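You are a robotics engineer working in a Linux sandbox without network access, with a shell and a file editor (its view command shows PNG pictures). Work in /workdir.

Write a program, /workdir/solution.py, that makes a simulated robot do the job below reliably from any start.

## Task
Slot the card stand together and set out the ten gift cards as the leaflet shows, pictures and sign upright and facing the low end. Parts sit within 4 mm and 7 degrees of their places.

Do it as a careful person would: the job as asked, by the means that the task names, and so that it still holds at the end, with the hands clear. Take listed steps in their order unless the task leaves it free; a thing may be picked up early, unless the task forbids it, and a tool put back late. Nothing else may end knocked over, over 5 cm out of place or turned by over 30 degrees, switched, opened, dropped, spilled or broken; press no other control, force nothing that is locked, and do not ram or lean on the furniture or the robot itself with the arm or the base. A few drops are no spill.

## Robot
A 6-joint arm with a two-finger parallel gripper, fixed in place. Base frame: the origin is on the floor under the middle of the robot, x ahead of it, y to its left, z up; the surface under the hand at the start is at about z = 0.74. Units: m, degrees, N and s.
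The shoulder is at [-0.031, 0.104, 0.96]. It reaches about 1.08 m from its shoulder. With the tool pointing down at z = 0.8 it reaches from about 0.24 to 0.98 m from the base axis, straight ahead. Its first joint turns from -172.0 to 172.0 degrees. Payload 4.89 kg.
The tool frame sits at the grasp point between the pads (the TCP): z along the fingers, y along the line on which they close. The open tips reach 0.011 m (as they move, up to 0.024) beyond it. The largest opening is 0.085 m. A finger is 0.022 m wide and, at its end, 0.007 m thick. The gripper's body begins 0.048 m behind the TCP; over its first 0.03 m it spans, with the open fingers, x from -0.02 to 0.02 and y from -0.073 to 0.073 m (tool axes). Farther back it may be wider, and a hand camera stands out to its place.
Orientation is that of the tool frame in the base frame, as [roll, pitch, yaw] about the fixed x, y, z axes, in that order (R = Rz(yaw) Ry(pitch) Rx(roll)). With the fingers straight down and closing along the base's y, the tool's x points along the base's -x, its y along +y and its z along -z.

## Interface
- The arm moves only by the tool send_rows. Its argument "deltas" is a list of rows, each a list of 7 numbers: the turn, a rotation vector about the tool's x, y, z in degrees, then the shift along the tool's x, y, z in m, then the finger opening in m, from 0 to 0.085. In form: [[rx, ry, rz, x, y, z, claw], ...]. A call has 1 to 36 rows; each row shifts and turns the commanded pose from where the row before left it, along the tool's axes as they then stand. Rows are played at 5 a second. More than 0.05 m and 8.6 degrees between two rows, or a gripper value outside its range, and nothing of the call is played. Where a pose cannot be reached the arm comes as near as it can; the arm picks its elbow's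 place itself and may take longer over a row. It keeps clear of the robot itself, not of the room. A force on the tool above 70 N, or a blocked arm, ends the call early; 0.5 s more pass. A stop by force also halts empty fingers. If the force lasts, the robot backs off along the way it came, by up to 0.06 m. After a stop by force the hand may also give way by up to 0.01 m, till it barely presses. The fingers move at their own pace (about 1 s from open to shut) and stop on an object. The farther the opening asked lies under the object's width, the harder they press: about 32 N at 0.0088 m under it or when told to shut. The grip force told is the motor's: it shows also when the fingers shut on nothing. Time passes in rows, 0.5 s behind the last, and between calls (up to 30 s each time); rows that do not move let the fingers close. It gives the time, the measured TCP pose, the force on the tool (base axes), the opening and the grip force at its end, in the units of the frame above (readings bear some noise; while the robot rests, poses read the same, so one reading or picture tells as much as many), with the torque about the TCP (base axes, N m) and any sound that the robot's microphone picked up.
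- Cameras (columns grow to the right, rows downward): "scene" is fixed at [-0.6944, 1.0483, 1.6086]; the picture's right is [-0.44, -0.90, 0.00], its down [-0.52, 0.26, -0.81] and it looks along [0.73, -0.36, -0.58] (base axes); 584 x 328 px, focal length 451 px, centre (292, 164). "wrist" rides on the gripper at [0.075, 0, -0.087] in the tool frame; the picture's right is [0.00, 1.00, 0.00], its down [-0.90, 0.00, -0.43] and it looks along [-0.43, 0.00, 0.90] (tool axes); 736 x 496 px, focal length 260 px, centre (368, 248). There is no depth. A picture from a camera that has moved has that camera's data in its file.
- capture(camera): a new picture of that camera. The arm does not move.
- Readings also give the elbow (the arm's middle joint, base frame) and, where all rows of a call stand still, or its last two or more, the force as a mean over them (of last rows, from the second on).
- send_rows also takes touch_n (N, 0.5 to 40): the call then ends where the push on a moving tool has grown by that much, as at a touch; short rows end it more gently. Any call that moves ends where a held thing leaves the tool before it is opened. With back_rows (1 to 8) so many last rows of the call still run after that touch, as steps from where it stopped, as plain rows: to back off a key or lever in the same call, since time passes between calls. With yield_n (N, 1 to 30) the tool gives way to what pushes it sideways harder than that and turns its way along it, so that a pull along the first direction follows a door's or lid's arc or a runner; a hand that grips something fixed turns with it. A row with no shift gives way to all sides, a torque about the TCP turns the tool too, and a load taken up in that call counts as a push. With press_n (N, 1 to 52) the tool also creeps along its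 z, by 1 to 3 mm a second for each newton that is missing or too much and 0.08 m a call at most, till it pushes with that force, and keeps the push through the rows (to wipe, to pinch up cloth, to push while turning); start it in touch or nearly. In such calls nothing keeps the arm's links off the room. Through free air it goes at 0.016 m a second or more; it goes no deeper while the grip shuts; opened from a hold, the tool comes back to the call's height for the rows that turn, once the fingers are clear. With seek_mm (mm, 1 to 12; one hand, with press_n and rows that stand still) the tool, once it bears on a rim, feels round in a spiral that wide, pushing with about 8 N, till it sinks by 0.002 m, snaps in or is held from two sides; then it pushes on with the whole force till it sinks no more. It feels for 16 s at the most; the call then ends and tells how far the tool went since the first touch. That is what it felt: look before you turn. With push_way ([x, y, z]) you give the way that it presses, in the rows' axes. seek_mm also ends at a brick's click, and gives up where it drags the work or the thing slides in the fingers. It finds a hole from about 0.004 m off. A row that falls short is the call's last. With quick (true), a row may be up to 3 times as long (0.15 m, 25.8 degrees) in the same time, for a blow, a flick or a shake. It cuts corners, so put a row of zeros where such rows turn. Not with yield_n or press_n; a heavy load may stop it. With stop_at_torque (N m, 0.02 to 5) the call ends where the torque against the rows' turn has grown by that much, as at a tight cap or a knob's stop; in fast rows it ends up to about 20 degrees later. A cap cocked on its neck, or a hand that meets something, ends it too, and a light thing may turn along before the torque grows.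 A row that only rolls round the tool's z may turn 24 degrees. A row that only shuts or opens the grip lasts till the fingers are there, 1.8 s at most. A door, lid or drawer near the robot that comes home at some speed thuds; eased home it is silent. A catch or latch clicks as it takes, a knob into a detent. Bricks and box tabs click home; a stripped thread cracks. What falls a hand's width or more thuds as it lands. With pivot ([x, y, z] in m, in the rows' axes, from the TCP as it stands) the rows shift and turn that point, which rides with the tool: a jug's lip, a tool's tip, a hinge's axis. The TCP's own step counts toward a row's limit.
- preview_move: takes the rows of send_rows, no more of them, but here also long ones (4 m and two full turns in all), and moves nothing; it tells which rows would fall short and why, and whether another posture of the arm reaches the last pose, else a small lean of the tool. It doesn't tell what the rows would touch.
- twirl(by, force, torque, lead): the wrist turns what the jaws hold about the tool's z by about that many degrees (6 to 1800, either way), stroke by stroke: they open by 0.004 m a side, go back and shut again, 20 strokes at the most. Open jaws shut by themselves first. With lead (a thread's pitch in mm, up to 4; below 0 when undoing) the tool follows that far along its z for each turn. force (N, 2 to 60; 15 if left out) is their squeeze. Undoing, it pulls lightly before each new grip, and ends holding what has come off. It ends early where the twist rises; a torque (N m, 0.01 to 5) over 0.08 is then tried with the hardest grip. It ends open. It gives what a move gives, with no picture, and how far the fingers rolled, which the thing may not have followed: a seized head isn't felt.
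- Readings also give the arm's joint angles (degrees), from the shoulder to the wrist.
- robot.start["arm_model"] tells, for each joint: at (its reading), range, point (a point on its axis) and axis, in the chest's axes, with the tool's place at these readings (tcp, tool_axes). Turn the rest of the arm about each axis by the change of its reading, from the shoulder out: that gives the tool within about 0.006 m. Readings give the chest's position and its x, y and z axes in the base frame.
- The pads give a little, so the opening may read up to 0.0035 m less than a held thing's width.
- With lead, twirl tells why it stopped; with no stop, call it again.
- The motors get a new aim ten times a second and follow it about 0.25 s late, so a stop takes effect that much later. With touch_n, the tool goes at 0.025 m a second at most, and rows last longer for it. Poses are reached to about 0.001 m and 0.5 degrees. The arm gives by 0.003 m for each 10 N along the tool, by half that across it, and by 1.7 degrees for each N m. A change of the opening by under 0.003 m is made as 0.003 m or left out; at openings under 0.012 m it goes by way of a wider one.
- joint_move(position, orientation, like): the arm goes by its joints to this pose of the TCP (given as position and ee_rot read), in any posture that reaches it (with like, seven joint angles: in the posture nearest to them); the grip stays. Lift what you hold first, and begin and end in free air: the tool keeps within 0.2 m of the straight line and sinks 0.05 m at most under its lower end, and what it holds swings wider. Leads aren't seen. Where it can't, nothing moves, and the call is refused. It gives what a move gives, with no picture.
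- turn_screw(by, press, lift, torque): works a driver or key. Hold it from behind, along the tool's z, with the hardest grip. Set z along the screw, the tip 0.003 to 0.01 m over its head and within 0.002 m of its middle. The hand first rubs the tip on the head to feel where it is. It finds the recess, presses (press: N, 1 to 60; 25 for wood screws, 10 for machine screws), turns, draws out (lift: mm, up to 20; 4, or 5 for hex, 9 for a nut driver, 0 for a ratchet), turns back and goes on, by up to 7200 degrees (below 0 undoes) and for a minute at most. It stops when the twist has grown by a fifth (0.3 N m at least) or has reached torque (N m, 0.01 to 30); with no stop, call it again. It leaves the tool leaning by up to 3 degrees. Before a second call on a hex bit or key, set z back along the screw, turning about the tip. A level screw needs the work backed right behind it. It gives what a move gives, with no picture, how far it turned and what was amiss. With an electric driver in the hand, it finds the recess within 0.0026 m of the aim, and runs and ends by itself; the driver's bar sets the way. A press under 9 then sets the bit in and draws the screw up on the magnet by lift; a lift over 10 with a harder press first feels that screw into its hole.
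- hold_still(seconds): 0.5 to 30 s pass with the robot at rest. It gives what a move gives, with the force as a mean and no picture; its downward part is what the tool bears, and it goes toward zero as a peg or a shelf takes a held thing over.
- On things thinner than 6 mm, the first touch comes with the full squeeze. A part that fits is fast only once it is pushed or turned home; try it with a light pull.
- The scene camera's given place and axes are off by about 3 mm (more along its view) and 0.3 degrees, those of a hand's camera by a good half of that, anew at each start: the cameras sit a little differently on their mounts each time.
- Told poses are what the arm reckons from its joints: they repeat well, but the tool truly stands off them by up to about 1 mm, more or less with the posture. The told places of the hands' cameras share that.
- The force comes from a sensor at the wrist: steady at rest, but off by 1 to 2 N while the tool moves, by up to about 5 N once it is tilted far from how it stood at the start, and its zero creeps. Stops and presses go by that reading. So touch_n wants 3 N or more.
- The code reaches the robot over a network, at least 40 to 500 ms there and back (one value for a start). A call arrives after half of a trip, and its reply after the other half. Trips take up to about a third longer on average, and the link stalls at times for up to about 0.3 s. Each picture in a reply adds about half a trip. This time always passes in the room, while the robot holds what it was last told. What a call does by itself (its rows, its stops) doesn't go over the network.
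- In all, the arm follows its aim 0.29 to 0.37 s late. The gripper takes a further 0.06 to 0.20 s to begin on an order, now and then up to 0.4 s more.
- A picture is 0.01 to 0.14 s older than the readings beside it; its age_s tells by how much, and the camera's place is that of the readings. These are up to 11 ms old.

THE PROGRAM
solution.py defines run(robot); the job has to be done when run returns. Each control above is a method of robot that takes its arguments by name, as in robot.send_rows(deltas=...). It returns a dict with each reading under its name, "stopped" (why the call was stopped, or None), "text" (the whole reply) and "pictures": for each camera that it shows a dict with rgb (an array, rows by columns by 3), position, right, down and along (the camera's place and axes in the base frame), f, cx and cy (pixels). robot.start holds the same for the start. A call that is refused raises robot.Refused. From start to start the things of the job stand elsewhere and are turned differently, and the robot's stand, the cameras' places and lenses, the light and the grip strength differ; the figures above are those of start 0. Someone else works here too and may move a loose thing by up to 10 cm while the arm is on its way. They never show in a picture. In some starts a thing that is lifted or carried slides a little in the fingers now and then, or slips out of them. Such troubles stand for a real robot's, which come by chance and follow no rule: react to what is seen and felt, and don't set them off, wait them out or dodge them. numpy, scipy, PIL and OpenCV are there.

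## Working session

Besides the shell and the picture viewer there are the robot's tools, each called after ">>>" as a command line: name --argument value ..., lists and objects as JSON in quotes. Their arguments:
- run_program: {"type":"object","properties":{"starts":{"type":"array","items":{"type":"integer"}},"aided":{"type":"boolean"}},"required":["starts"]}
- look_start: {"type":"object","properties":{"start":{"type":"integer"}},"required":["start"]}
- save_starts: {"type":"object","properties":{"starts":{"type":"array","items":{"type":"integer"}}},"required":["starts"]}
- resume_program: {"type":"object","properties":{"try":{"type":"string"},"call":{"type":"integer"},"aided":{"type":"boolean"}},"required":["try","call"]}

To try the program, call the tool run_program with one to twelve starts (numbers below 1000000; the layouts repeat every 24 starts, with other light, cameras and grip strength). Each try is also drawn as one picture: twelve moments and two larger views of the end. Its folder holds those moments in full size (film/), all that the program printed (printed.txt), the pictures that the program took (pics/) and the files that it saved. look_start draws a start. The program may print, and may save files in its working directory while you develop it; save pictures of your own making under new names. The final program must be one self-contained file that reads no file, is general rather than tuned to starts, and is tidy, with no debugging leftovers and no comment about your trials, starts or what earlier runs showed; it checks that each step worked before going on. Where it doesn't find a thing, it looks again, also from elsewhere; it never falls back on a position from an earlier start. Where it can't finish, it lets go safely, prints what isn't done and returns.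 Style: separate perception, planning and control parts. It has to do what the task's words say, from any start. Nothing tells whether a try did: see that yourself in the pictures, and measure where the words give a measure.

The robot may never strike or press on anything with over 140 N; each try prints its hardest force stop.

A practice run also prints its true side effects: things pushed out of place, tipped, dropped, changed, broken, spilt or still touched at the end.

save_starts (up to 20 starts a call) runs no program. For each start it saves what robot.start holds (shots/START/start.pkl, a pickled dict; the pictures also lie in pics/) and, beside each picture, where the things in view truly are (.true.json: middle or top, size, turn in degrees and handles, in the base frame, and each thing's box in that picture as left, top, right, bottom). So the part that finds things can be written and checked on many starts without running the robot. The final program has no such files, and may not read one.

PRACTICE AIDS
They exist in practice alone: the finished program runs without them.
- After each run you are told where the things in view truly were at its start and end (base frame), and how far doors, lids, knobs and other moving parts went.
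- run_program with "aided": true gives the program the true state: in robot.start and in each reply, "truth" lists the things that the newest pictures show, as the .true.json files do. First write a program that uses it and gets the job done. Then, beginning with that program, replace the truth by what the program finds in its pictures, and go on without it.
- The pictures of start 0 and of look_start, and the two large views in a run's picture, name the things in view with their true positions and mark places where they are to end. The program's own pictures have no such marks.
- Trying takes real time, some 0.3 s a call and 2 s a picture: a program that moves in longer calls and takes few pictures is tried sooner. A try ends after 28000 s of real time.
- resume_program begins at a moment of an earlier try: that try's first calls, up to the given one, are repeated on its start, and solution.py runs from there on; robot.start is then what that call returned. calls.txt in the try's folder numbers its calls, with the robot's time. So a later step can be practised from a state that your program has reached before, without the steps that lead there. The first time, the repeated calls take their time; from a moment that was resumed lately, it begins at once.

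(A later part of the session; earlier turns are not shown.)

```bash
cd /workdir; sed -n 360,700p src/m4_planning.py
```

```text
    def solid(self):
        return Solid(self.pose, self.shape.boxes, self.colours + PRINT)

    def obstacle(self):
        """A touch merely tips a card upright in its seat."""
        return self.solid()._replace(pose=upright(self.pose)) if self.done else self.solid()

    def grasps(self):
        return [grasp_at(0, CARD_HEIGHT - depth, CARD_THICKNESS, facing, lean) for lean in (0, 5, 9, 13, 18, 25, 35, 45)
                for facing in (0, 180) for depth in (22, 18, 15, 12, 10)]


class Topper(Part):
    colours, turns = ("pink", "wood", "brown"), (0, 180)
    play, wobbles = (0.5, 0.5, 0.3, 1.0, 1.0, 3.0), grid_of_moves(rx=(5, 1), ry=(5, 1))
    rim, holder_rim, home, offsets = SOCKET_DEPTH, SOCKET_DEPTH, 8.0, spiral(1.2, 1.0, 29, 2.0)
    drift, tolerance = 12.0, (2.0, 2.0, 2.8, 6.5, 6.5, 6.9)
    holders, rests = TOPPER_HOLDERS, ON_MAT
    pinches = pinches_across(
        [*sections_of([shift(z=z) @ turn(Y, -90) @ turn(X, a) for z in (36, 24, 12, 5) for a in (0, 90)], STEM, STEM),
         *sections_of([shift(z=82) @ turn(Y, -90) @ turn(X, 90)], WINGSPAN, PLATE)],
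        (5.9, 4.5), (0, 20, -20, 38, -38), (0, 15, -15, 30, -30))

    def slid(self, slide, pinch):
        """Its stem is too narrow to be levelled, so it has rather turned about the pinch."""
        return shift(*pinch) @ turn(Y, -np.degrees(slide / pinch[2])) @ shift(*-pinch) if pinch[2] > 55 else shift(x=slide)

    def grasps(self):
        """By the wings; or, when it lies, by the stem."""
        wings = [grasp_at(0, z, PLATE, facing, lean) for lean, z in ((0, 65), (15, 68), (25, 70)) for facing in (0, 180)]
        return wings + [grasp_at(side * lift, z, STEM, facing, side * lean, turn(Z, angle))
                        for lean, lift in ((45, 4.8), (55, 3.3), (38, 5.6)) for z in (34, 26)
                        for angle in (90, 0) for side in (1, -1) for facing in (0, 180)]


class Sign(Part):
    """It is held by one end with the hand leaning outward, clear of the cards behind its slot."""

    colours, printed, aside = ("brown", "white", "wood", "orange"), True, 125.0
    play = (1.2, 0.5, 0.3, 1.0, 0.15, 0.2)
    wobbles = [shift(z=abs(rise) / 2) @ turn(Y, np.degrees(rise / SIGN_LENGTH)) @ lean
               for rise in (0, SIGN_DEPTH, -SIGN_DEPTH) for lean in grid_of_moves(rx=(9, 1.5))]
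    release, sag, rim, holder_rim, tilt = 3.0, 30.0, SIGN_DEPTH, HOLDER_DEPTH, 3.0
    press, squaring, home = 6.0, 8.0, 2.5
    tolerance = (2.8, 2.5, 2.2, 6.9, 1.3, 1.1)
    holders, stands, rests = (SIGN_HOLDER,), (0, 90, -90, 180), ON_CARD_HOLDERS + ON_SIDE_HOLDERS
    pinches = pinches_across(sections_of([shift(x, 0, SIGN_HEIGHT / 2) @ turn(X, 90) for x in (0, 30, -30, 55, -55, 68, -68)],
                                         SIGN_HEIGHT, PLATE), *PLATE_PINCH)

    def __init__(self, *details):
        super().__init__(*details)
        self.outline = BLANK_SIGN

    def grasps(self):
        return [grasp_at(end * x, z, PLATE, facing if end > 0 else 180 - facing, end * lean)
                for x, z, lean in ((66, 20, 55), (70, 24, 50), (74, 24, 55)) for end in (1, -1) for facing in (180, 0)]


# How to take a part: its pose, the tool's pose and opening as the fingers get round it, the grasp that results,
# and the shifts that swing it into line with the fingers (loosely: before they close) and, last, take it free.
Pick = collections.namedtuple("Pick", "start tool opening grasp way loosely", defaults=((), False))


def is_new(part, tool):
    """Whether this pose of the hand is unlike those with which it has failed to get the part."""
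    return all(np.linalg.norm(difference(failed, tool)) > 16 for failed in part.failures)


def plan_pick(room, part, start, grasp, margin):
    """The pick by this grasp, if it is in reach and clear of all else."""
    tool = start @ grasp.tool
    if slant(-tool[:3, 2]) < STEEPEST and is_new(part, tool) and room.fits(tool, grasp.width, 0.2):
        for opening in (min(grasp.width + 2 * gap, 85.0) for gap in part.gaps):
            if room.leads_to(tool, opening, margin):
                way = room.way_out(part.shape, start, grasp) if room.works_at(tool) else None
                return None if way is None else Pick(start, tool, opening, grasp, [way])
    return None


def can_release(room, part, tool, grasp, margin):
    return (slant(-tool[:3, 2]) < STEEPEST and room.fits(shifted(tool, [0 * Z, *RISE[:5]]), grasp.width, margin).all()
            and room.leads_to(tool, grasp.width + 2 * part.release, margin) and room.works_at(tool))


def plan_transfer(room, part, start, seat, margin):
    """The first pick after which the part can be set into the seat."""
    for grasp in part.grasps():
        if can_release(room, part, part.entering(seat, y=part.setback / 2) @ grasp.tool, grasp, margin):
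            for angle in part.turns:
                pick = plan_pick(room, part, start @ turn(Z, angle), grasp, margin)
                if pick:
                    return pick
    return None


def plan_move(room, part, start, stopovers):
    """The pick that takes the part to its seat, or to a stopover where the grasp can be changed; and that stopover."""
    for margin in MARGINS:
        pick = plan_transfer(room, part, start, part.seat(), margin)
        if pick:
            return pick, None
        for stopover in stopovers:
            pick = plan_transfer(room, part, start, stopover, margin)
            if pick and plan_transfer(room, part, stopover, part.seat(), margin + 1):
                return pick, stopover
    return None


# ======================================================================================
# Planning: getting hold of a part that has fallen
# ======================================================================================

# Where on the tray a plate can be stood on its edge between loose fingers.
STANDING_PLACES = ((250, -60, MAT_Z), (230, 20, MAT_Z), (0, 0, 0), (0, -124, MAT_Z), (-88, -124, MAT_Z),
                   (190, -130, MAT_Z), (-164, -120, MAT_Z))
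LOOSE = 12.0        # the opening in which it stands then

# How the fingers can get round a plate's edge: their angle to the plate, their depth, and their gap to it.
BITES = ((0, 26, 7), (0, 15, 4), (0, 10, 2.5), (15, 18, 4), (15, 11, 2.5), (30, 14, 3), (30, 9, 2),
         (38, 11, 2.5), (38, 7.5, 1.5), (46, 10, 2.5), (46, 6.5, 1.5), (54, 6, 1.5), (0, 6, 2.5), (15, 6, 2))

# A plate on its edge: its pose, and the grasps through which the loose fingers swing.
Stand = collections.namedtuple("Stand", "pose swing")


def lean_of(grasp):
    """From which direction in a plate's plane the hand comes: 0 from its top, 90 from its +x."""
    return np.degrees(np.arctan2(-grasp.tool[0, 2], -grasp.tool[2, 2]))


def facing_of(grasp):
    return 0 if grasp.tool[1, 1] < 0 else 180


def deep_grasp(shape, lean, facing):
    """A plate's grasp from a direction, as near its middle as the fingers are long."""
    x, _, z = apply(turn(Y, -lean), shape.skin - shape.middle).T
    tips = shape.middle + turn(Y, lean)[:3, 2] * max(0.0, z[np.abs(x) < 30].max() - 42)
    return grasp_at(tips[0], tips[2], shape.thickness, facing, lean)


def plan_stand(room, part, angle, grasp, lean, near):
    """Where, near a pose, to stand the held plate, turned by angle about its y, and swing the hand on to the lean."""
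    shape, first = part.shape, lean_of(grasp)
    swing = [deep_grasp(shape, step, facing_of(grasp)) for step in np.linspace(first, first + wrap(lean - first), 7)]
    turned = turn(Y, angle) @ shift(*-shape.middle)
    turned = raised(turned, -apply(turned, shape.skin)[:, 2].min())
    places = sorted(STANDING_PLACES, key=lambda place: np.linalg.norm(apply(room.kit, place) - near[:3, 3]))
    for place, yaw in itertools.product(places, (0, 180, 90, -90)):
        pose = room.kit @ shift(*place) @ turn(Z, yaw) @ turned
        tools = [pose @ step.tool for step in (grasp, *swing[::3])]
        if (room.takes(shape, pose, 7.0) and room.fits([raised(tool, up) for tool in tools for up in (0, 30)], LOOSE, 5).all()
                and all(room.works_at(tool) and abs(room.kinematics.roll(tool)) < 150 for tool in tools)):
            return Stand(pose, swing)
    return None


def plan_righting(room, part, grasp, holders):
    """The stands by which a held plate is turned upright, a quarter turn at a time, and the holder that then takes it."""
    last = deep_grasp(part.shape, 0.0, facing_of(grasp))
    holder = next((holder for holder in holders if can_release(room, part, part.entering(holder) @ last.tool, last, 2.0)), None)

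    def stands_from(held, left):
        for angle in sorted(part.stands, key=abs):
            if abs(wrap(lean_of(held) + angle)) < 61 and abs(angle) <= left:
                onward = [0.0] if angle == 0 else [-angle + way * step for step in (45, 35, 55) for way in (1, -1)
                                                   if abs(wrap(angle - way * 90)) < abs(angle)]
                for lean in onward:
                    stand = plan_stand(room, part, angle, held, lean, holder)
                    rest = [] if angle == 0 else stand and stands_from(stand.swing[-1], abs(angle) - 90)
                    if stand and rest is not None:
                        return [stand, *rest]
        return None

    stands = stands_from(grasp, 180) if holder is not None else None
    return stands and (stands, holder)


@functools.lru_cache(maxsize=None)
def edge_picks(shape):
    """Picks of a plate by its faces at any edge, in its own frame, the surest first.

    Where there is little room beside the plate, the hand comes at an angle to it: one finger gets
    behind the edge, and the plate then swings into line.
    """
    low, high = shape.skin.min(0), shape.skin.max(0)
    grid = np.array(list(itertools.product(np.arange(low[0] + 0.5, high[0]), [0.0], np.arange(low[2] + 0.5, high[2]))))
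    grid, picks = grid[shape.blocks.distances(grid).min(1) == 0], []
    for lean in range(-180, 180, 45):
        x, _, z = apply(turn(Y, -lean), grid).T
        for across in np.arange(-12, 13) * 7.0 + x[z.argmax()] * (lean % 90 > 0):
            band = np.abs(x - across) < 11
            edge = z[band].max(initial=-np.inf) + 0.5
            for angle, depth, gap in BITES:
                area = (band & (z > edge - depth)).sum()
                if area > max(6 * depth, 70) and (angle <= 30 or shape is CARD):
                    span = depth * np.tan(np.radians(angle))
                    opening = round(span + shape.thickness / np.cos(np.radians(angle)) + 2 * gap, 1)
                    rim = turn(Y, lean) @ shift(across, 0, edge)
                    merit = np.sqrt(area) - angle / 8 - abs(lean) / 60 - abs(across - x.mean()) / 25
                    for face, facing in itertools.product((1, -1) if angle else (1,), (0, 180)):
                        tipped = rim @ turn(X, -face * angle) @ shift(y=face * span / 2)
                        grasp = grasp_at(0, -depth - span / 4, shape.thickness, facing, 0, rim)
                        picks.append((merit, Pick(np.eye(4), grasp_at(0, -depth, opening, facing, 0, tipped).tool, opening, grasp)))
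    return [pick for _, pick in sorted(picks, key=lambda entry: -entry[0])]


def plan_swing(room, part, pick):
    """The pick with the way by which the plate swings into line, about its far edge or nearer, and comes free."""
    shape, aligned = part.shape, pick.start @ pick.grasp.tool
    angle, pinch = difference(aligned, pick.tool)[3], apply(aligned, (0, 0, tip_reach(shape.thickness) - 4))
    extent = ((apply(pick.start, shape.skin) - pinch) @ aligned[:3, 2]).max()
    for share in (1.0, 0.5, 0.0) if abs(angle) > 1 else (0.0,):
        pivot = pinch + aligned[:3, 2] * extent * share
        swings = [shift(*pivot) @ turn(aligned[:3, 0], angle * step / 3) @ shift(*-pivot) for step in (1, 2, 3)]
        arc = [apply(swing, pinch) - pinch for swing in swings]
        if (room.admits(shape, [swing @ pick.start for swing in swings], pick.start).all()
                and room.fits(shifted(pick.tool, arc), pick.opening, 0.2).all()
                and room.fits(shifted(pick.tool, [0 * Z, *arc]), shape.thickness, 0.2).all()):
            way = room.way_out(shape, shift(*arc[-1]) @ pick.tool @ inverse(pick.grasp.tool), pick.grasp)
            flat_card = shape is CARD and abs(pick.start[2, 1]) > 0.6
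            return None if way is None else pick._replace(way=[*arc[:3 * (share > 0)], arc[-1] + way], loosely=not flat_card)
    return None


def picks_by_an_edge(room, part, pose, margin):
    """Those picks by an edge that are open to the hand with the plate at this pose."""
    picks = edge_picks(part.shape)
    tools, openings = pose @ np.array([pick.tool for pick in picks]), np.array([pick.opening for pick in picks])
    open_to_hand = -tools[:, 2, 2] > np.cos(np.radians(STEEPEST))
    for opening in np.unique(openings[open_to_hand]):
        some = open_to_hand & (openings == opening)
        open_to_hand[some] = room.fits(tools[some], opening, margin)
    body, tried = Room(room.kinematics, room.kit, [Solid(pose, part.shape.boxes, ())], []), collections.Counter()
    for index in np.flatnonzero(open_to_hand):
        pick, attitude = picks[index]._replace(start=pose, tool=tools[index]), tools[index, :3, :3].round(2).tobytes()
        if (tried[attitude] < 3 and is_new(part, pick.tool) and room.leads_to(pick.tool, pick.opening, margin)
                and body.leads_to(pick.tool, pick.opening, 0.3)):
            tried[attitude] += 1
            pick = room.works_at(pick.tool) and plan_swing(room, part, pick)
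            if pick:
                yield pick


def plan_retrieval(room, part, pose, holders, margin):
    """How to take a fallen plate by an edge and stand it in a holder: the pick, the stands and the holder."""
    tried = set()
    for pick in picks_by_an_edge(room, part, pose, margin) if part.stands else ():
        side = round(lean_of(pick.grasp)), facing_of(pick.grasp)
        righting = side not in tried and plan_righting(room, part, pick.grasp, holders)
        tried.add(side)
        if righting:
            return pick, *righting
    return None


def plan_rest(room, part, grasp, holders, away_from=None):
    """A pose in which a pinched part can be laid down and then taken properly, or None."""
    attitude = FINGERS_DOWN @ inverse(grasp.tool)
    along = np.abs(attitude[0, :3]).argmax()
    attitude = turn(Y, np.degrees(np.arctan(attitude[2, along] / attitude[0, along]))) @ attitude
    for (x, y, z, yaw), half_turn in itertools.product(part.rests, (0, 180)):
        rest, turned = room.kit @ shift(x, y, z) @ turn(Z, yaw), turn(Z, half_turn) @ attitude
        pose = part.resting(turned)
        if (pose is not None and room.takes(part.shape, rest @ pose, 4.0)
                and can_release(room, part, rest @ pose @ grasp.tool, grasp, 0.3)
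                and (away_from is None or away_from.distance(part.shape, rest @ pose) > 50)
                and (not part.stands or plan_retrieval(room, part, rest @ part.resting(squared(turned)), holders, 0.3))):
            return rest @ pose
    return None


def plan_laying(room, part, holders, margin, away_from=None):
    """How to pinch a fallen part and lay it where it can be taken properly: the pick, and its pose there."""
    tried = collections.Counter()
    for grasp in part.pinches:
        attitude = squared(grasp.tool)[:3, :3].tobytes()
        pick = tried[attitude] < 3 and plan_pick(room, part, part.pose, grasp, margin)
        if pick:
            tried[attitude] += 1
            pose = plan_rest(room, part, grasp, holders, away_from)
            if pose is not None:
                return pick, pose
    return None


FINGERTIPS = 12.0       # the opening with which a plate is dragged
CLEARING = np.array([250.0, -200.0, MAT_Z])     # open mat at its front edge, once the rails are in the stand


def come_to_rest(room, shape, pose):
    """The pose that a lying plate takes on what is under it; None if it would have to climb, tip or fall."""
    points, middle = apply(pose, shape.skin), apply(pose, shape.middle)
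    drops, levers = room.blocks.drops(points), np.c_[np.ones(len(points)), (points - middle)[:, :2]]
    best = linprog([1, 0, 0], A_ub=-levers, b_ub=drops, bounds=[(-9, 9), (-0.3, 0.3), (-0.3, 0.3)]).x
    if best is None or drops.min() < -2.5 or np.any(np.abs(best) > (3.5, 0.09, 0.09)):
        return None
    rise, slope_x, slope_y = best
    return shift(*middle) @ twist([0, 0, rise, *np.degrees([slope_y, -slope_x]), 0]) @ shift(*-middle) @ pose


def slides(room, part):
    """The straight runs along which a lying plate can slide, each as its poses; they end well short of a fall."""
    for angle in np.arange(0, 360, 22.5):
        step, run = shift(*(room.kit @ turn(Z, angle))[:3, 0] * 5.0), [part.pose]
        while len(run) < 70 and (pose := come_to_rest(room, part.shape, step @ run[-1])) is not None:
            if not room.admits(part.shape, [raised(pose, 1.5)], part.pose)[0]:
                break
            run.append(pose)
        yield run[:-2]


def presses(part):
    """Poses of the hand, in a lying plate's frame, with the finger tips on its upper face."""
    shape, up = part.shape, np.sign(part.pose[2, 1])
    face = shift(*shape.middle) @ shift(y=up * shape.thickness / 2) @ turn(X, -90 * up)
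    return [face @ shift(x, y) @ turn(Z, yaw) @ grasp_at(0, 11 * np.sin(np.radians(abs(lean))), FINGERTIPS, 0, lean).tool
            for x, y in ((0, 0), (14, 0), (-14, 0), (0, 14), (0, -14)) for lean in (0, 20, -20) for yaw in range(0, 360, 45)]


def plan_drags(room, part, margin):
    """The ways to drag a lying plate, each as its pose at the end and the hand's poses, the shortest first."""
    if abs(part.pose[2, 1]) < 0.75:
        return []
    holds = [hold for hold in presses(part) if is_new(part, part.pose @ hold)
             and room.leads_to(part.pose @ hold, FINGERTIPS, margin) and room.works_at(part.pose @ hold)]
    drags = []
    for run in slides(room, part) if holds else ():
        if len(run) > 2:
            lengths = [np.logical_and.accumulate(room.fits(run @ hold, FINGERTIPS, margin)).sum() for hold in holds]
            tools = run @ holds[np.argmax(lengths)]
            drags += [(run[end], tools[:end + 1]) for end in range(max(lengths) - 1, 1, -4)
                      if room.leads_to(tools[end], FINGERTIPS, margin) and room.reaches(tools[end])]
    return sorted(drags, key=lambda drag: len(drag[1]))
```

```bash
cd /workdir; sed -n 1,340p src/m3_perception.py
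```

```text
# ======================================================================================
# Perception: cameras and the fitting of shapes to pictures
# ======================================================================================

LINEAR_LIGHT = (np.arange(256, dtype=np.float32) / 255) ** 2.2


def white_of(rgb):
    """The colour of white in a picture: that of its bright, nearly grey parts."""
    colours = rgb[::3, ::3].reshape(-1, 3).astype(np.float32) + 1
    greyish = colours[(colours.min(1) > 0.78 * colours.max(1)) & (colours.min(1) > 70)]
    if len(greyish) < 200:
        return np.full(3, np.percentile(colours, 90))
    return np.median(greyish[greyish.sum(1) >= np.percentile(greyish.sum(1), 40)], axis=0)


def bits_of(colours):
    return sum(1 << ANY.index(colour) for colour in set(colours))


class View:
    """A picture with its camera's pose; for the hand's camera also the tool's pose and opening."""

    def __init__(self, picture, tool=None, opening=None, white=None):
        self.rgb = np.ascontiguousarray(picture["rgb"][..., :3], np.uint8)
        axes = np.stack([picture["right"], picture["down"], picture["along"]], axis=1)
        self.camera = pose_of(Rotation.from_matrix(axes).as_matrix(), np.array(picture["position"]) * 1000)
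        self.focal, self.centre = picture["f"], np.array([picture["cx"], picture["cy"]]) - 0.5
        self.tool, self.opening = tool, opening
        self.white = white_of(self.rgb) if white is None else white

    def gripper(self):
        """The gripper as far as it may hide things, with a margin."""
        solids = gripper_solids(self.tool, self.opening) if self.tool is not None else []
        return [solid._replace(boxes=solid.boxes + [[-1.5], [1.5]]) for solid in solids]

    def project(self, points, camera=None):
        """The pixels and depths of points of the base frame."""
        local = apply(inverse(self.camera if camera is None else camera), points)
        depth = local[..., 2]
        return self.focal * local[..., :2] / np.maximum(depth, 1.0)[..., None] + self.centre, depth

    def shows(self, points, solids=(), margin=6):
        """Which points lie in the picture, with neither the gripper nor the solids in front."""
        pixels, depth = self.project(points)
        seen = (depth > 20) & (pixels > margin).all(-1) & (pixels < 2 * self.centre - margin).all(-1)
        seen[seen] = ~hidden(self.camera[:3, 3], points[seen], [*solids, *self.gripper()])
        return seen

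    def colours(self, pixels):
        """The picture between its pixels, in linear light."""
        light = LINEAR_LIGHT[self.rgb]
        where = [pixels[..., 1], pixels[..., 0]]
        return np.stack([map_coordinates(light[..., c], where, order=1, mode="nearest") for c in range(3)], -1)

    def shades(self, points):
        """The colours seen at points of the base frame, with white as 1."""
        return self.colours(self.project(points)[0]) ** (1 / 2.2) * 255 / self.white

    def hues(self):
        """The nearest of the kit's colours at every second pixel, as a bit."""
        shade = np.log(cv2.GaussianBlur(self.rgb, (0, 0), 0.7)[::2, ::2] / self.white + 0.03)
        hue = shade[..., None, [0, 2]] - shade[..., None, [1]]
        distance = np.linalg.norm(hue - np.array(list(HUES.values())), axis=-1)
        dark = shade.mean(-1) < np.log(0.36)
        distance[dark, ANY.index("white")] = distance[~dark, ANY.index("black")] = np.inf
        return 1 << distance.argmin(-1)

    def render(self, solids):
        """The depth and the colour bits that the solids and the gripper give to every second pixel."""
        rows, columns = self.hues.shape
        pixels = np.stack(np.meshgrid(np.arange(columns), np.arange(rows)), -1) * 2
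        rays = np.dstack([(pixels - self.centre) / self.focal, np.ones((rows, columns))])
        depths, expected = np.full((rows, columns), np.inf), np.full((rows, columns), bits_of(BACKGROUND))
        for pose, boxes, colours in [*solids, *self.gripper()]:
            local = inverse(pose) @ self.camera
            for block, corners, depth in zip(boxes, *self.project(apply(pose, corners_of(boxes)))):
                if not colours or depth.max() < 1:
                    continue
                low, high = np.clip([corners.min(0) / 2, corners.max(0) / 2 + 2], 0, 9999).astype(int)
                window = np.s_[low[1]:high[1], low[0]:high[0]] if depth.min() > 1 else np.s_[:, :]
                ray = rays[window] @ local[:3, :3].T + 1e-9
                near, far = (block[0] - local[:3, 3]) / ray, (block[1] - local[:3, 3]) / ray
                enter, leave = np.minimum(near, far).max(-1), np.maximum(near, far).min(-1)
                hit = (enter < leave) & (enter > 0) & (enter < depths[window])
                depths[window][hit], expected[window][hit] = enter[hit], bits_of(colours)
        return depths, expected

    def plan(self, frame, x_range, y_range, cell):
        """The picture redrawn on the x-y plane of a frame, and which of its cells are in sight."""
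        x, y = np.meshgrid(np.arange(*x_range, cell), np.arange(*y_range, cell))
        points = apply(frame, np.stack([x, y, np.zeros_like(x)], -1))
        pixels = self.project(points)[0].astype(np.float32)
        image = cv2.remap(self.rgb, pixels[..., 0], pixels[..., 1], cv2.INTER_LINEAR).astype(np.float32)
        coarse = points[::4, ::4]
        seen = self.shows(coarse.reshape(-1, 3), margin=2).reshape(coarse.shape[:2]).astype(np.uint8)
        seen = cv2.resize(cv2.erode(seen, np.ones((3, 3))), None, fx=4, fy=4, interpolation=cv2.INTER_NEAREST)
        return image, seen[:x.shape[0], :x.shape[1]] > 0


class EdgeMarks:
    """Points along those edges of a shape that a view should show."""

    def __init__(self, view, shape, pose, solids, spacing=6.0):
        length = np.linalg.norm(shape.end - shape.start, axis=1)
        depth = np.maximum(view.project(apply(pose, (shape.start + shape.end) / 2))[1], 80)
        counts = np.maximum(np.round(length * view.focal / depth / spacing), 1).astype(int)
        edge = np.repeat(np.arange(len(counts)), counts)
        share = np.concatenate([(np.arange(n) + 0.5) / n for n in counts])
        run = (shape.end - shape.start)[edge] / length[edge, None]
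        points = shape.start[edge] + run * (share * length[edge])[:, None]
        pixels = view.project(apply(pose, points))[0]
        along = view.project(apply(pose, points + run))[0] - pixels
        scale = np.linalg.norm(along, axis=1) + 1e-9
        across = np.stack([along[:, 1], -along[:, 0]], 1) / scale[:, None]
        inward = view.project(apply(pose, points + shape.inward[edge]))[0] - pixels
        across *= np.where((across * inward).sum(1) < 0, -1, 1)[:, None]
        keep = np.minimum(share, 1 - share) * length[edge] * scale > 1.5
        keep &= view.shows(apply(pose, points), [*solids, Solid(pose, shape.boxes, ANY)])
        self.view, self.edge, self.points, self.pixels = view, edge[keep], points[keep], pixels[keep]
        self.across, self.contrast = across[keep], shape.contrast[edge][keep]
        self.axis = np.abs(run[keep]).argmax(1)

    def match(self, reach):
        """Finds, within reach pixels across each edge, the step in the picture that it belongs to."""
        offsets = np.arange(-reach - 2, reach + 2.01, 0.25)
        along = self.across[:, ::-1] * (1, -1)
        probes = (self.pixels[:, None, None] + self.across[:, None, None] * offsets[:, None, None]
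                  + along[:, None, None] * np.array([-1.0, 0.0, 1.0])[:, None])
        profile = self.view.colours(probes).mean(2)
        slope = gaussian_filter1d(profile, 2.5, axis=1, order=1) * 4
        steepness = np.linalg.norm(slope, axis=2)
        steepness *= self.contrast[:, None] * slope[..., 0] >= 0
        level = np.linalg.norm(gaussian_filter1d(profile, 4, axis=1), axis=2)
        strength = (steepness / (level + 0.03))[:, 1:-1]
        peak = (steepness[:, 1:-1] >= steepness[:, :-2]) & (steepness[:, 1:-1] > steepness[:, 2:])
        peak &= (np.abs(offsets[1:-1]) <= reach) & (strength > 0.05)
        merit = peak * np.sqrt(strength) * np.exp(-0.5 * (offsets[1:-1] / (0.7 * reach)) ** 2)
        best, rows = merit.argmax(1) + 1, np.arange(len(merit))
        before, at, after = (steepness[rows, best + i] for i in (-1, 0, 1))
        offset = offsets[best] + 0.125 * (before - after) / np.minimum(before - 2 * at + after, -1e-9)
        self.found = merit.any(1)
        self.target = self.pixels + self.across * np.where(self.found, offset, 0)[:, None]
        return self

    def misfit(self, pose, camera=None):
        """How far, in pixels, each point of the shape at this pose is from its matched step."""
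        pixels = self.view.project(apply(pose, self.points), camera)[0]
        return np.where(self.found, ((pixels - self.target) * self.across).sum(1), 9.0)


def robust_solve(misfit, start, spread, tolerance):
    """Gauss-Newton on pixel misfits, with a prior of the given spread around zero on each unknown."""
    values, noise = np.array(start, float), 0.5
    for _ in range(6):
        residual = misfit(values)
        jacobian = np.stack([(misfit(values + 0.01 * e) - residual) / 0.01 for e in np.eye(len(values))], 1)
        weighted = jacobian.T / (1 + (residual / tolerance) ** 2) / noise ** 2
        normal = weighted @ jacobian + np.diag(1 / spread ** 2)
        values -= np.linalg.solve(normal, weighted @ residual + values / spread ** 2)
    return values


class Fit:
    """A shape's pose as found in pictures.

    Of its count of edge points, share is the part that bears it out, and support that in the worst direction.
    """

    def __init__(self, pose, marks):
        self.pose, self.marks = pose, marks
        agree = np.concatenate([np.abs(m.misfit(pose)) < 0.9 for m in marks])
        axis = np.concatenate([m.axis for m in marks])
        groups = [agree[axis == i] for i in range(3)]
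        self.support = min((group.mean() for group in groups if len(group) >= 7), default=0.0)
        self.count, self.share = len(agree), agree.mean() if len(agree) >= 12 else 0.0


def fit_shape(views, shape, guess, spread, solids=(), reaches=(5, 3, 2, 2), start=None, pivot=(0, 0, 0)):
    """Moves a shape from the guess (or from start) until its edges lie on those of the pictures.

    spread tells how far off the guess may be, along and about the shape's axes through pivot.
    """
    base, back = guess @ shift(*pivot), shift(*-np.array(pivot, float))
    values = np.zeros(6) if start is None else difference(base, start @ shift(*pivot))
    for reach in reaches:
        marks = [EdgeMarks(view, shape, base @ twist(values) @ back, solids).match(reach) for view in views]
        values = robust_solve(lambda v: np.concatenate([m.misfit(base @ twist(v) @ back) for m in marks]),
                              values, np.array(spread, float), reach / 5)
    return Fit(base @ twist(values) @ back, marks)


def edge_contrast(view, shape, guess, moves, solids=(), blur=1.2):
    """How much contrast the shape's edges meet at each of the poses guess @ move."""
    marks = EdgeMarks(view, shape, guess, solids, spacing=8.0)
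    if len(marks.points) < 8:
        return np.zeros(len(moves))
    image = cv2.GaussianBlur(np.log(view.rgb + np.float32(25)), (0, 0), blur)
    slope_x, slope_y = (cv2.Sobel(image, cv2.CV_32F, i, 1 - i) * blur / 8 for i in (1, 0))
    scores = []
    for move in moves:
        pixels = view.project(apply(guess @ move, marks.points))[0]
        column, row = np.clip(np.round(pixels), 0, 2 * view.centre - 1).astype(int).T
        slope = slope_x[row, column] * marks.across[:, :1] + slope_y[row, column] * marks.across[:, 1:]
        steepness = np.linalg.norm(slope, axis=1) * (marks.contrast * slope[:, 0] >= 0)
        scores.append(np.mean(steepness / (steepness + 0.12)))
    return np.array(scores)


def search_shape(view, shape, guess, moves, solids=(), blur=1.2):
    return guess @ moves[edge_contrast(view, shape, guess, moves, solids, blur).argmax()]


def grid_of_moves(pivot=(0, 0, 0), **ranges):
    """All combinations of shifts x, y, z and turns rx, ry, rz, each given as (limit, step)."""
    ticks = [np.arange(-ranges[k][0], ranges[k][0] + 1e-6, ranges[k][1]) if k in ranges else [0.0]
             for k in ("x", "y", "z", "rx", "ry", "rz")]
    there = shift(*pivot)
    back = inverse(there)
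    return [there @ twist(step) @ back for step in itertools.product(*ticks)]


def calibrate(views, board, solids):
    """The board's pose and the error of the hand camera's mount, from views at several angles."""
    told = [view.camera for view in views]
    spread = np.array([20, 20, 20, 0.02, 0.02, 5, 1.5, 1.5, 2.0, 0.2, 0.2, 0.2])
    values = np.zeros(12)
    for reach in (7, 5, 3, 2, 2):
        marks = [EdgeMarks(view, BOARD, board @ twist(values[:6]), solids).match(reach) for view in views]

        def misfit(v):
            return np.concatenate([m.misfit(board @ twist(v[:6]), camera @ twist(v[6:]))
                                   for m, camera in zip(marks, told)])

        values = robust_solve(misfit, values, spread, reach / 5)
        for view, camera in zip(views, told):
            view.camera = camera @ twist(values[6:])
    return Fit(board @ twist(values[:6]), marks), twist(values[6:])


# ======================================================================================
# Perception: finding things without a good guess
# ======================================================================================

EDGE_WORTH = 8.0        # a millimetre of edge tells as much as so many square millimetres of colour


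def match_turned(image, template, anchor, angles):
    """Correlates an image with a template at each angle: the best score and angle of each cell.

    anchor is the template's cell (column, row) that the result refers to.
    """
    radius = int(np.hypot(*np.maximum(anchor, np.subtract(template.shape[::-1], anchor)))) + 1
    best, best_angle = np.full(image.shape, -np.inf, np.float32), np.zeros(image.shape)
    for angle in angles:
        matrix = cv2.getRotationMatrix2D(tuple(map(float, anchor)), -float(angle), 1.0)
        matrix[:, 2] += radius - np.array(anchor)
        kernel = cv2.warpAffine(template, matrix, (2 * radius + 1, 2 * radius + 1))
        score = cv2.filter2D(image, -1, kernel, borderType=cv2.BORDER_CONSTANT)
        best_angle[score > best] = angle
        best = np.maximum(best, score)
    return best, best_angle


def find_tray(views):
    """The kit's frame, roughly, from the green mat with the board on it; and how well it matches."""
    cell, extent = 6.0, (-1200.0, 1200.0)
    level = shift(z=SURFACE_HEIGHT - TABLE_Z + MAT_Z)
    votes, counts = 0.0, 0.0
    for view in views:
        image, seen = view.plan(level, extent, extent, cell)
        red, green, blue = np.moveaxis(image / view.white + 0.02, -1, 0)
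        mat = (green > 1.08 * red) & (blue < 1.08 * green) & (blue > 0.95 * red) & (green > 0.2)
        votes, counts = votes + np.where(mat, 1.0, -0.2) * seen, counts + seen
    x, y = np.meshgrid(np.arange(-450, 451, cell), np.arange(-258, 145, cell))
    on_mat = (x > MAT_X[0]) & (x < MAT_X[1]) & (y > MAT_Y[0]) & (y < MAT_Y[1])
    on_board = (np.abs(x) < 125) & (np.abs(y) < 86)
    template = np.where(on_board, -2.0, np.where(on_mat, 1.0, -1.0)).astype(np.float32)
    template = (template - template.mean()) / (on_mat & ~on_board).sum()
    image = (votes / np.maximum(counts, 1)).astype(np.float32)
    score, angle = match_turned(image, template, (450 / cell, 258 / cell), np.arange(0, 360, 3))
    row, column = np.unravel_index(score.argmax(), score.shape)
    origin = shift(extent[0] + column * cell, extent[0] + row * cell, SURFACE_HEIGHT - TABLE_Z)
    return origin @ turn(Z, angle[row, column]), score.max()


def find_board(view, guess):
    coarse = search_shape(view, BOARD, guess, grid_of_moves(x=(36, 4), y=(36, 4), rz=(6, 1.5)), blur=2.5)
    return fit_shape([view], BOARD, coarse, (10, 10, 10, 0.05, 0.05, 3), reaches=(8, 5, 3, 2))


def is_wood(colours):
    """Which colours, with white as 1, are those of the pale wood's lit faces."""
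    red, green, blue = np.moveaxis(colours + 0.02, -1, 0)
    return (red > 1.25 * blue) & (red > green) & (red < 1.5 * green) & (red > 0.4)


def middle_line(view, pose, along, solids):
    """At places along a rail's top face: whether they are in sight, and of pale wood; and how dim the middle is."""
    points = apply(pose, [[(x, y, 0) for y in (-8.5, -1.5, 0.0, 1.5, 8.5)] for x in along])
    colours = view.shades(points)
    light = colours.sum(-1)
    return (view.shows(points.reshape(-1, 3), solids).reshape(-1, 5).all(1), is_wood(colours[:, [0, 4]]).mean(1),
            1 - light[:, 1:4].min(1) / (light[:, [0, 4]].min(1) + 0.01))


def holes_of(name, along):
    """Which places along a rail lie in a slot, and which in a socket."""
    slots, sockets = RAIL_HOLES[name]
    return ((np.abs(along[:, None] - slot_places(slots)) < SLOT_LENGTH / 2).any(1),
            sockets & (np.abs(np.abs(along) - SOCKET_X) < SOCKET_WIDTH / 2))


def read_rail(view, pose, names, solids):
    """Which rail lies along the pose's x axis, and where: the best (agreement, name, pose).

    The rails are told apart by the dark slots and sockets on their middle line.
    """
    seen, wood, dimming = middle_line(view, pose, np.arange(-260.0, 260.1), solids)
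    dark, black = np.clip((dimming - 0.03) / 0.2, 0, 1), np.clip((dimming - 0.15) / 0.3, 0, 1)
    along = np.arange(-160.0, 160.1)
    inside, best = np.abs(along) < RAIL_LENGTH / 2, (0.0, None, pose)
    for name in names:
        slot, socket = holes_of(name, along)
        signs = ((1 - wood, inside), (wood, ~inside), (1 - dark, slot), (1 - black, socket), (black, inside & ~slot & ~socket))
        wrong = sum(np.correlate(found * seen, expected * 1.0) for found, expected in signs)
        visible = np.correlate(seen * 1.0, np.ones_like(along))
        agreement = (1 - wrong / np.maximum(visible, 1)) * (visible > 200)
        place = agreement.argmax()
        best = max(best, (agreement[place], name, pose @ shift(place - 100.0)), key=lambda entry: entry[0])
    return best


def find_rails(view, kit, names, solids):
    """The poses of the rails that lie on the mat in a view, by name."""
    cell, x_range, y_range = 3.0, (-450.0, 600.0), (-420.0, 270.0)
    level = kit @ shift(z=MAT_Z + RAIL_HEIGHT)
    image, seen = view.plan(level, x_range, y_range, cell)
    wood = np.where(seen, is_wood(image / view.white), 0.3).astype(np.float32)
```

```bash
cd /workdir; sed -n 340,670p src/m3_perception.py; cat dev/t_slide.py
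```

```text
    wood = np.where(seen, is_wood(image / view.white), 0.3).astype(np.float32)
    x, y = np.meshgrid(np.arange(-156, 157, cell), np.arange(-27, 28, cell))
    inside = (np.abs(x) < RAIL_LENGTH / 2) & (np.abs(y) < RAIL_WIDTH / 2)
    template = np.where(inside, 1 / inside.sum(), -1 / (~inside).sum()).astype(np.float32)
    score, angle = match_turned(wood, template, (156 / cell, 27 / cell), np.arange(0, 180, 2))
    found, moves, shape = [], grid_of_moves(y=(9, 1), rz=(2.5, 0.5)), RAILS["three slot rail"]
    while score.max() > 0.25 and len(found) < 8:
        row, column = np.unravel_index(score.argmax(), score.shape)
        guess = level @ shift(x_range[0] + column * cell, y_range[0] + row * cell) @ turn(Z, angle[row, column])
        run = turn(Z, angle[row, column])[:2, 0] * RAIL_LENGTH / 2 / cell
        cv2.line(score, *(np.round((column, row) + sign * run).astype(int).tolist() for sign in (-1, 1)), 0.0, 12)
        found.append(read_rail(view, search_shape(view, shape, guess, moves, solids), names, solids))
    rails = {}
    found.sort(key=lambda entry: entry[0])
    for agreement, name, pose in found:
        if agreement > 0.8:
            fit = fit_shape([view], RAILS[name], pose, (3, 2, 0.3, 0.2, 0.05, 1), solids, reaches=(3, 2, 2))
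            if fit.support > 0.65:
                rails[name] = fit.pose
    return rails


def board_white(views, board, solids):
    """The colour of white for the hand's camera, from that of the bare board."""
    points = apply(board, BOARD.tiles[(BOARD.normals[:, 2] > 0)])
    colours = [view.shades(points[view.shows(points, solids)]) * view.white for view in views]
    return np.median(np.concatenate(colours), axis=0) / BOARD_COLOUR


def hues_at(view, points, solids):
    """The colour bits at those of the points that a view shows."""
    column, row = np.round(view.project(points[view.shows(points, solids)])[0] / 2).astype(int).T
    return view.hues[row, column]


def name_cards(view, holders, solids):
    """The colour of the card in each holder, and the share of its border that shows it, at the least."""
    border = CARD.tiles[CARD.plain & (CARD.tiles[:, 1] < -0.9) & (CARD.tiles[:, 2] > 50)]
    shares = np.zeros((len(holders), len(CARD_COLOURS)))
    for lean in (-6, -4, -2, 0, 3, 6):
        cards = [Solid(holder @ turn(X, lean), CARD.boxes, ANY) for holder in holders]
        for i, card in enumerate(cards):
            hues = hues_at(view, apply(card.pose, border), [*solids, *cards])
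            found = [(hues == bits_of([colour])).sum() / max(len(hues), 6) for colour in CARD_COLOURS]
            shares[i] = np.maximum(shares[i], found)
    rows, columns = linear_sum_assignment(-shares)
    return [CARD_COLOURS[i] for i in columns], shares[rows, columns].min()


class Evidence:
    """What pictures say for and against a thing of certain colours, the main one first, being at a place.

    A pixel speaks for it if it has such a colour and the known solids don't account for that; it
    speaks against it if it shows just what the known solids would show without the thing.
    """

    def __init__(self, views, colours, solids):
        self.layers = []
        for view in views:
            depths, expected = view.render(solids)
            for axis in (0, 1):
                expected = np.bitwise_or.reduce([np.roll(expected, step, axis) for step in (-1, 0, 1)])
            main, own, explained = (view.hues & bits > 0 for bits in (bits_of(colours[:1]), bits_of(colours), expected))
            blobs = cv2.blur((own & ~explained).astype(np.float32), (3, 3)) > 0.5
            values = np.where(explained, np.select([main, own], [0.15, -0.3], -1.0), own & blobs)
            self.layers.append((view, np.pad(depths, 1), np.pad(values, 1)))

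    def at(self, points):
        """For each view: its camera's place, the evidence at the points, and whether they are in sight."""
        for view, depths, values in self.layers:
            pixels, depth = view.project(points)
            cells = np.clip(pixels / 2 + 1.5, 0, np.array(values.shape[::-1]) - 1).astype(int)
            seen = (depth > 20) & (depth < depths[cells[..., 1], cells[..., 0]] + 1.0)
            yield view.camera[:3, 3], values[cells[..., 1], cells[..., 0]] * seen, seen

    def weigh(self, shape, poses):
        """The evidence for the shape at each pose, and the area that it is drawn from."""
        rotations = np.swapaxes(poses[:, :3, :3], 1, 2)
        points, normals = shape.tiles @ rotations + poses[:, None, :3, 3], shape.normals @ rotations
        total, area = 0.0, 0.0
        for eye, value, seen in self.at(points):
            rays = eye - points
            size = np.maximum((normals * rays).sum(-1), 0) / np.linalg.norm(rays, axis=-1)
            total += (size * np.where(shape.plain, value, np.maximum(value, 0))).sum(1)
            area += (size * seen * np.where(shape.plain, 1.0, 0.5)).sum(1)
        return total, area

    def share(self, shape, pose):
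        """The evidence for the shape at one pose, from -1 to about 1."""
        total, area = self.weigh(shape, pose[None])
        return total[0] / max(area[0], 200.0)


def measure(view, shape, colours, guess, spread, wobbles, solids, reaches):
    """The fit of a shape that stands at about the guess, give or take one of the wobbles; and the evidence for it."""
    evidence, starts = Evidence([view], colours, solids), np.array([guess @ wobble for wobble in wobbles])
    weights = evidence.weigh(shape, starts)[0]
    merits = weights / max(np.abs(weights).max(), 200.0) + 2 * edge_contrast(view, shape, guess, wobbles, solids)
    found = []
    for start in starts[np.argsort(-merits)[:6]]:
        fit = fit_shape([view], shape, start, spread, solids, reaches)
        strain = np.linalg.norm(difference(start, fit.pose) / spread) + np.linalg.norm(difference(guess, start)[:3]) / 1.5
        share = evidence.share(shape, fit.pose)
        found.append((fit.share + share - 0.04 * strain, fit, share))
    return max(found, key=lambda entry: entry[0])[1:]


def slide_of(views, shape, grip, reach):
    """How far, up to reach, a held plate has slid along its x; None if that can't be seen.

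    The hand's camera sees it edge-on.  Its far end is the outermost step that stays put from picture to picture.
    """
    corners = shape.start * (1, 0, 1)
    corner = corners[views[0].project(apply(views[0].tool @ grip, corners))[0][:, 1].argmin()]
    slides = np.sign(grip[0, 0]) * np.arange(reach, -reach, -0.25)
    points = corner + slides[:, None, None] * X + np.outer([-0.2, 0, 0.2], Y * shape.thickness)
    profiles = np.log([view.colours(view.project(apply(view.tool @ grip, points))[0]).mean(1) + 0.02 for view in views])
    steps = np.linalg.norm(gaussian_filter1d(profiles, 2, axis=1, order=1), axis=2) * 4
    steady = np.mean(steps / (steps + 0.15), axis=0)
    peaks = np.flatnonzero((steady > 0.5) & (steady == maximum_filter1d(steady, 13)))
    note_slide(views, shape, grip, reach, slides[peaks], steady[peaks])
    return slides[peaks[0]] if len(peaks) else None


def is_missing(views, shape, colours, pose, solids):
    """Whether views that have the place in plain sight speak against a shape being at this pose."""
    if sum(view.shows(apply(pose, shape.tiles), solids).mean() for view in views) < 0.8:
        return False
    fit = fit_shape(views, shape, pose, (1.0, 1.0, 0.7, 2.0, 0.5, 0.5), solids, (3, 2, 2))
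    note('      audit', apply(pose, shape.middle).round(), 'edges %.2f evidence %.2f' % (fit.share, Evidence(views, colours, solids).share(shape, fit.pose)), difference(pose, fit.pose))
    return fit.share < min(0.7, 0.45 - Evidence(views, colours, solids).share(shape, fit.pose))


class Outlines:
    """How near to an edge in the pictures, of the right direction, the edges of a shape lie.

    Those edges in the pictures that the known solids account for are left out.
    """

    DIRECTIONS = 8

    def __init__(self, evidence, shape):
        self.shape, self.layers = shape, []
        lengths = np.linalg.norm(shape.end - shape.start, axis=1)
        counts = np.ceil(lengths / (0.03 * lengths.max() + 6)).astype(int)
        self.edge = np.repeat(np.arange(len(counts)), counts)
        shares = np.concatenate([(np.arange(n) + 0.5) / n for n in counts])
        self.points = shape.start[self.edge] + (shape.end - shape.start)[self.edge] * shares[:, None]
        self.normals, self.lengths = np.cross(shape.end - shape.start, shape.inward), (lengths / counts)[self.edge]
        for view, depths, _ in evidence.layers:
            image = cv2.GaussianBlur(np.log(view.rgb + np.float32(25)), (0, 0), 1.0)
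            slopes = np.stack([cv2.Sobel(image, cv2.CV_32F, i, 1 - i) for i in (1, 0)])
            slope_x, slope_y = np.take_along_axis(slopes, np.square(slopes).sum(0).argmax(-1)[None, ..., None], -1)[..., 0]
            edges = cv2.Canny((slope_x * 1000).astype(np.int16), (slope_y * 1000).astype(np.int16), 110, 220, L2gradient=True)
            depths = depths[1:-1, 1:-1]
            creases = np.abs(cv2.Laplacian(1 / depths, cv2.CV_64F)) * np.minimum(depths, 1e4) * view.focal > 0.3
            edges[cv2.resize(creases.astype(np.uint8), edges.shape[::-1]) > 0] = 0
            direction = np.arctan2(slope_x, -slope_y) / np.pi * self.DIRECTIONS
            distances = [cv2.distanceTransform(((edges == 0) | (np.abs(
                (direction - k + self.DIRECTIONS / 2) % self.DIRECTIONS - self.DIRECTIONS / 2) > 0.8)).astype(np.uint8), cv2.DIST_L2, 3)
                for k in range(self.DIRECTIONS)]
            self.layers.append((view, depths, np.array(distances)))

    def weigh(self, poses, reach):
        """For each pose, the length of the edges that are within reach pixels of a picture's, less some for the others."""
        rotations, positions = np.swapaxes(poses[:, :3, :3], 1, 2), poses[:, None, :3, 3]
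        points, starts, ends = (p @ rotations + positions for p in (self.points, self.shape.start, self.shape.end))
        total = 0.0
        for view, depths, distances in self.layers:
            pixels, depth = view.project(points)
            run = view.project(ends)[0] - view.project(starts)[0]
            direction = np.round(np.arctan2(run[..., 1], run[..., 0]) / np.pi * self.DIRECTIONS).astype(int) % self.DIRECTIONS
            facing = ((self.normals @ rotations) * (view.camera[:3, 3] - starts)).sum(-1) > 0
            column, row = np.moveaxis(np.clip(np.round(pixels), 0, 2 * view.centre - 1).astype(int), -1, 0)
            seen = (np.abs(pixels - view.centre) < view.centre).all(-1) & (depth > 20) & (depth < depths[row // 2, column // 2] + 3)
            near = np.maximum(1 - distances[direction[:, self.edge], row, column] / reach, 0)
            total += ((near - 0.25) * (seen & facing[:, self.edge])) @ self.lengths
        return total


def hunt(evidence, outlines, shape, kit, place, count=6):
    """The likeliest poses of a shape that may lie any way up near a place in the kit's frame."""
    random = np.random.default_rng(0)
    ticks = np.arange(-240, 241, 8.0)
    cells = np.stack(np.meshgrid(place[0] + ticks, place[1] + ticks, np.arange(TABLE_Z + 2, 200, 6.0)), -1).reshape(-1, 3)
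    cells = apply(kit, cells[is_over_table(cells)])
    votes = sum(value for _, value, _ in evidence.at(cells))
    cells = cells[np.argsort(-votes - random.random(len(votes)) * 0.5)[:600]]
    radii = np.sqrt(np.square(shape.tiles - shape.middle).mean(0))
    levers = np.sqrt(np.square(radii).sum() - np.square(radii))

    def poses_of(rotations, middles):
        poses = np.tile(np.eye(4), (len(middles), 1, 1))
        poses[:, :3, :3], poses[:, :3, 3] = rotations, middles - rotations @ shape.middle
        return poses

    def merits(rotations, middles, step):
        poses = poses_of(rotations, middles)
        return evidence.weigh(shape, poses)[0] + EDGE_WORTH * outlines.weigh(poses, 2 + 1.5 * step)

    def distinct(rotations, middles, scores, apart):
        """The poses that are unlike all better ones, the best first."""
        order = np.argsort(-scores)[:600]
        marks = np.c_[middles, ((rotations * radii) @ np.swapaxes(rotations, 1, 2)).reshape(-1, 9)][order]
        return order[~np.tril(np.linalg.norm(marks[:, None] - marks, axis=2) < apart, -1).any(1)]

    seeds = 3000
    angles = random.uniform(-180, 180, (seeds, 3))
    angles[::2, :2] = random.integers(4, size=(seeds // 2, 2)) * 90
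    rotations = Rotation.from_euler("xyz", angles, degrees=True).as_matrix()
    offsets = shape.middle - shape.tiles[random.integers(len(shape.tiles), size=seeds)]
    middles = cells[random.integers(len(cells), size=seeds)] + (rotations @ offsets[..., None])[..., 0] * 0.7
    scores = merits(rotations, middles, 8.0)
    for most, tries, step in ((200, 2, 8.0), (80, 4, 5.0), (30, 10, 2.5), (12, 24, 1.0)):
        order = distinct(rotations, middles, scores, 2 + step)[:most]
        rotations, middles, kept = rotations[order], middles[order], len(order)
        scores = merits(rotations, middles, step)
        for _ in range(18):
            moves = random.normal(size=(kept, tries, 6)) * (random.random((kept, tries, 6)) < 0.4) * step
            spins = Rotation.from_rotvec(moves[..., 3:].reshape(-1, 3) / levers).as_matrix()
            turned = rotations[:, None] @ spins.reshape(kept, tries, 3, 3)
            moved = middles[:, None] + (rotations[:, None] @ moves[..., :3, None])[..., 0]
            tried = merits(turned.reshape(-1, 3, 3), moved.reshape(-1, 3), step).reshape(kept, tries)
            better = np.flatnonzero(tried.max(1) > scores)
            best = tried.argmax(1)[better]
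            rotations[better], middles[better] = turned[better, best], moved[better, best]
            scores[better] = tried[better, best]
    return poses_of(rotations, middles)[distinct(rotations, middles, scores, 2.0)[:count]]


def plausibility(shape, pose, solids, kit):
    """From 1 down to 0 as a shape floats, or sinks into the tray, or sinks deeper than a slot into other things."""
    gaps = [Blocks(some).gaps(shape.blocks, pose, reach=20.0).min()
            for some in ([solid for solid in solids if solid.colours], [Solid(kit, GROUND, ())])]
    slot = SLOT_DEPTH if shape.thickness < 10 else NOTCH_DEPTH
    excess = max(gaps[0] - 2, -gaps[0] - slot - 1, -gaps[1] - 1.5, 0)
    return is_over_table(apply(inverse(kit) @ pose, shape.middle)) / (1 + (excess / 3) ** 2)


def find_loose(views, shape, colours, solids, kit, place, guesses):
    """The fit of a shape that stands at one of the guesses or lies any way up near a place, and the evidence for it."""
    evidence, best = Evidence(views, colours, solids), (-np.inf, None, 0.0)
    outlines, guesses = Outlines(evidence, shape), np.array(guesses)
    merits = evidence.weigh(shape, guesses)[0] + EDGE_WORTH * outlines.weigh(guesses, 3.0)
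    starts = [(pose, (1.5, 1, 1, 2, 1, 1), (3, 2, 2)) for pose in guesses[np.argsort(-merits)[:4]]]
    starts += [(pose, (6, 6, 6, 8, 8, 8), reaches) for pose in hunt(evidence, outlines, shape, kit, place)
               for reaches in ((7, 5, 3, 2), (3, 2, 2))]
    for pose, spread, reaches in starts:
        fit = fit_shape(views, shape, pose, spread, solids, reaches, pivot=shape.middle)
        total = evidence.weigh(shape, fit.pose[None])[0][0] + EDGE_WORTH * outlines.weigh(fit.pose[None], 2.5)[0]
        likely = plausibility(shape, fit.pose, solids, kit)
        if total * fit.share ** 3 * likely > best[0]:
            best = total * fit.share ** 3 * likely, fit, evidence.share(shape, fit.pose) * likely
    return best[1:]


def face_of(views, shape, pose, solids):
    """The print on a plate's front, from the view that shows the most of it; NaN where it doesn't."""
    (left, front, bottom), (right, _, top) = shape.boxes[0]
    x, z = np.meshgrid(np.arange(left + 5, right - 4.9), np.arange(bottom + 10, top - 9.9))
    points = apply(pose, np.stack([x, np.full_like(x, front), z], -1))
    best = (0.15, np.full((*x.shape, 3), np.nan))
    for view in views:
        ray = view.camera[:3, 3] - points.mean((0, 1))
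        seen = view.shows(points.reshape(-1, 3), solids).reshape(*x.shape, 1) * np.ones(3)
        merit = seen.mean() * -pose[:3, 1] @ ray / np.linalg.norm(ray)
        if merit > best[0]:
            shades = np.log(view.shades(points) + 0.1) * seen
            fine, coarse = (cv2.GaussianBlur(shades, (0, 0), blur) / (cv2.GaussianBlur(seen, (0, 0), blur) + 1e-9)
                            for blur in (1.2, 5.0))
            best = merit, np.where(seen > 0, fine - coarse, np.nan)
    return best[1]


def likeness(face, known):
    """The correlation of two prints at their best small offset, lessened if the first is faint; None if little was seen."""
    scores = []
    for offset in itertools.product((-2, -1, 0, 1, 2), repeat=2):
        moved = np.roll(face, offset, (0, 1))
        both = ~np.isnan(moved + known).any(-1)
        if both.mean() > 0.3:
            first, second = moved[both], known[both]
            scores.append((first * second).mean() / (max(first.std(), 0.4 * second.std()) * second.std()))
    return max(scores, default=None)


def orient(views, shape, pose, known, solids):
    """The pose of a printed plate turned so that it agrees with its known print; and whether that was seen."""
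    poses = [pose @ flip for flip in shape.flips()]
    scores = [likeness(face_of(views, shape, flipped, solids), known) for flipped in poses]
    note('      orient', scores)
    best = max(range(4), key=lambda i: 0.4 if scores[i] is None else scores[i])
    return poses[best], scores[best] is not None and scores[best] > 0.4


def identify_rail(views, names, pose, solids):
    """Which of the named rails, the first if in doubt, has its outline at this pose; and its own pose.

    That is rolled so that the slots are on the face that shows them, or else on one that is out of sight.
    """
    along, rolls = np.arange(-140.0, 140.1), []
    for angle in (0, 90, 180, 270):
        fit = fit_shape(views, BLANK_RAIL, pose @ BLANK_RAIL.turned(X, angle), (4, 3, 3, 8, 1, 1), solids, (3, 2, 2),
                        pivot=BLANK_RAIL.middle)
        total, weight = np.zeros((2, len(along)))
        for view in views:
            seen, _, dimming = middle_line(view, fit.pose, along, solids)
            ray = view.camera[:3, 3] - fit.pose[:3, 3]
            facing = seen * max(0.0, fit.pose[:3, 2] @ ray / np.linalg.norm(ray) - 0.25)
            total, weight = total + facing * dimming, weight + facing
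        dimming, middle = total / (weight + 1e-9), (weight > 0.05) & (np.abs(along) < SIDE_X)
        slots = np.median(dimming[middle]) if middle.sum() > 50 else 0.08
        rolls.append((min(slots, 0.3) + 0.2 * fit.share, slots, fit.pose, dimming, weight))
    note('      identify', [np.round(roll[:2], 2).tolist() for roll in rolls])
    _, slots, pose, dimming, weight = max(rolls, key=lambda roll: roll[0])
    if slots < 0.15:
        return names[0], pose
    wrong = [(np.abs(np.clip(dimming / slots, 0, 1) - np.logical_or(*holes_of(name, along))) * (weight > 0.05)).sum()
             + 5 * (name != names[0]) for name in names]
    note('      wrong', np.round(wrong))
    name = names[np.argmin(wrong)]
    return name, fit_shape(views, RAILS[name], pose, (3, 1, 1, 2, 0.5, 0.5), solids, (3, 2, 2), pivot=BLANK_RAIL.middle).pose
from lg import *
import re
SH=dict(SIDE=SIDE,CARD=CARD,TOPPER=TOPPER,SIGN=SIGN)
def cases(run='024'):
    for D in sorted(glob.glob(f'/workdir/runs/{run}_start*')):
        r=D.split('/')[-1].replace('_start','.'); L,V=loadrun(r); seen=set()
        for i,s in enumerate(L.get('slides',[])):
            if s['true'] is None or s['true'].tobytes()+s['shape'].encode() in seen: continue
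            seen.add(s['true'].tobytes()+s['shape'].encode())
            yield f'{r}#{i}',s,[V[k] for k in s['views']]
if __name__=='__main__':
    for D in sorted(glob.glob('/workdir/runs/024_start*')):
        last=None
        for l in open(D+'/notes.txt'):
            if l.startswith('=='): part=l.split(' move')[0][3:]
            if 'ASKEW' in l: last=l.split('ASKEW')[1].strip()
            if 'SLIDE' in l and last: print(D[-2:],part[:11].ljust(11),re.sub(' +',' ',last),re.sub(' +',' ',l.strip())); last=None
```

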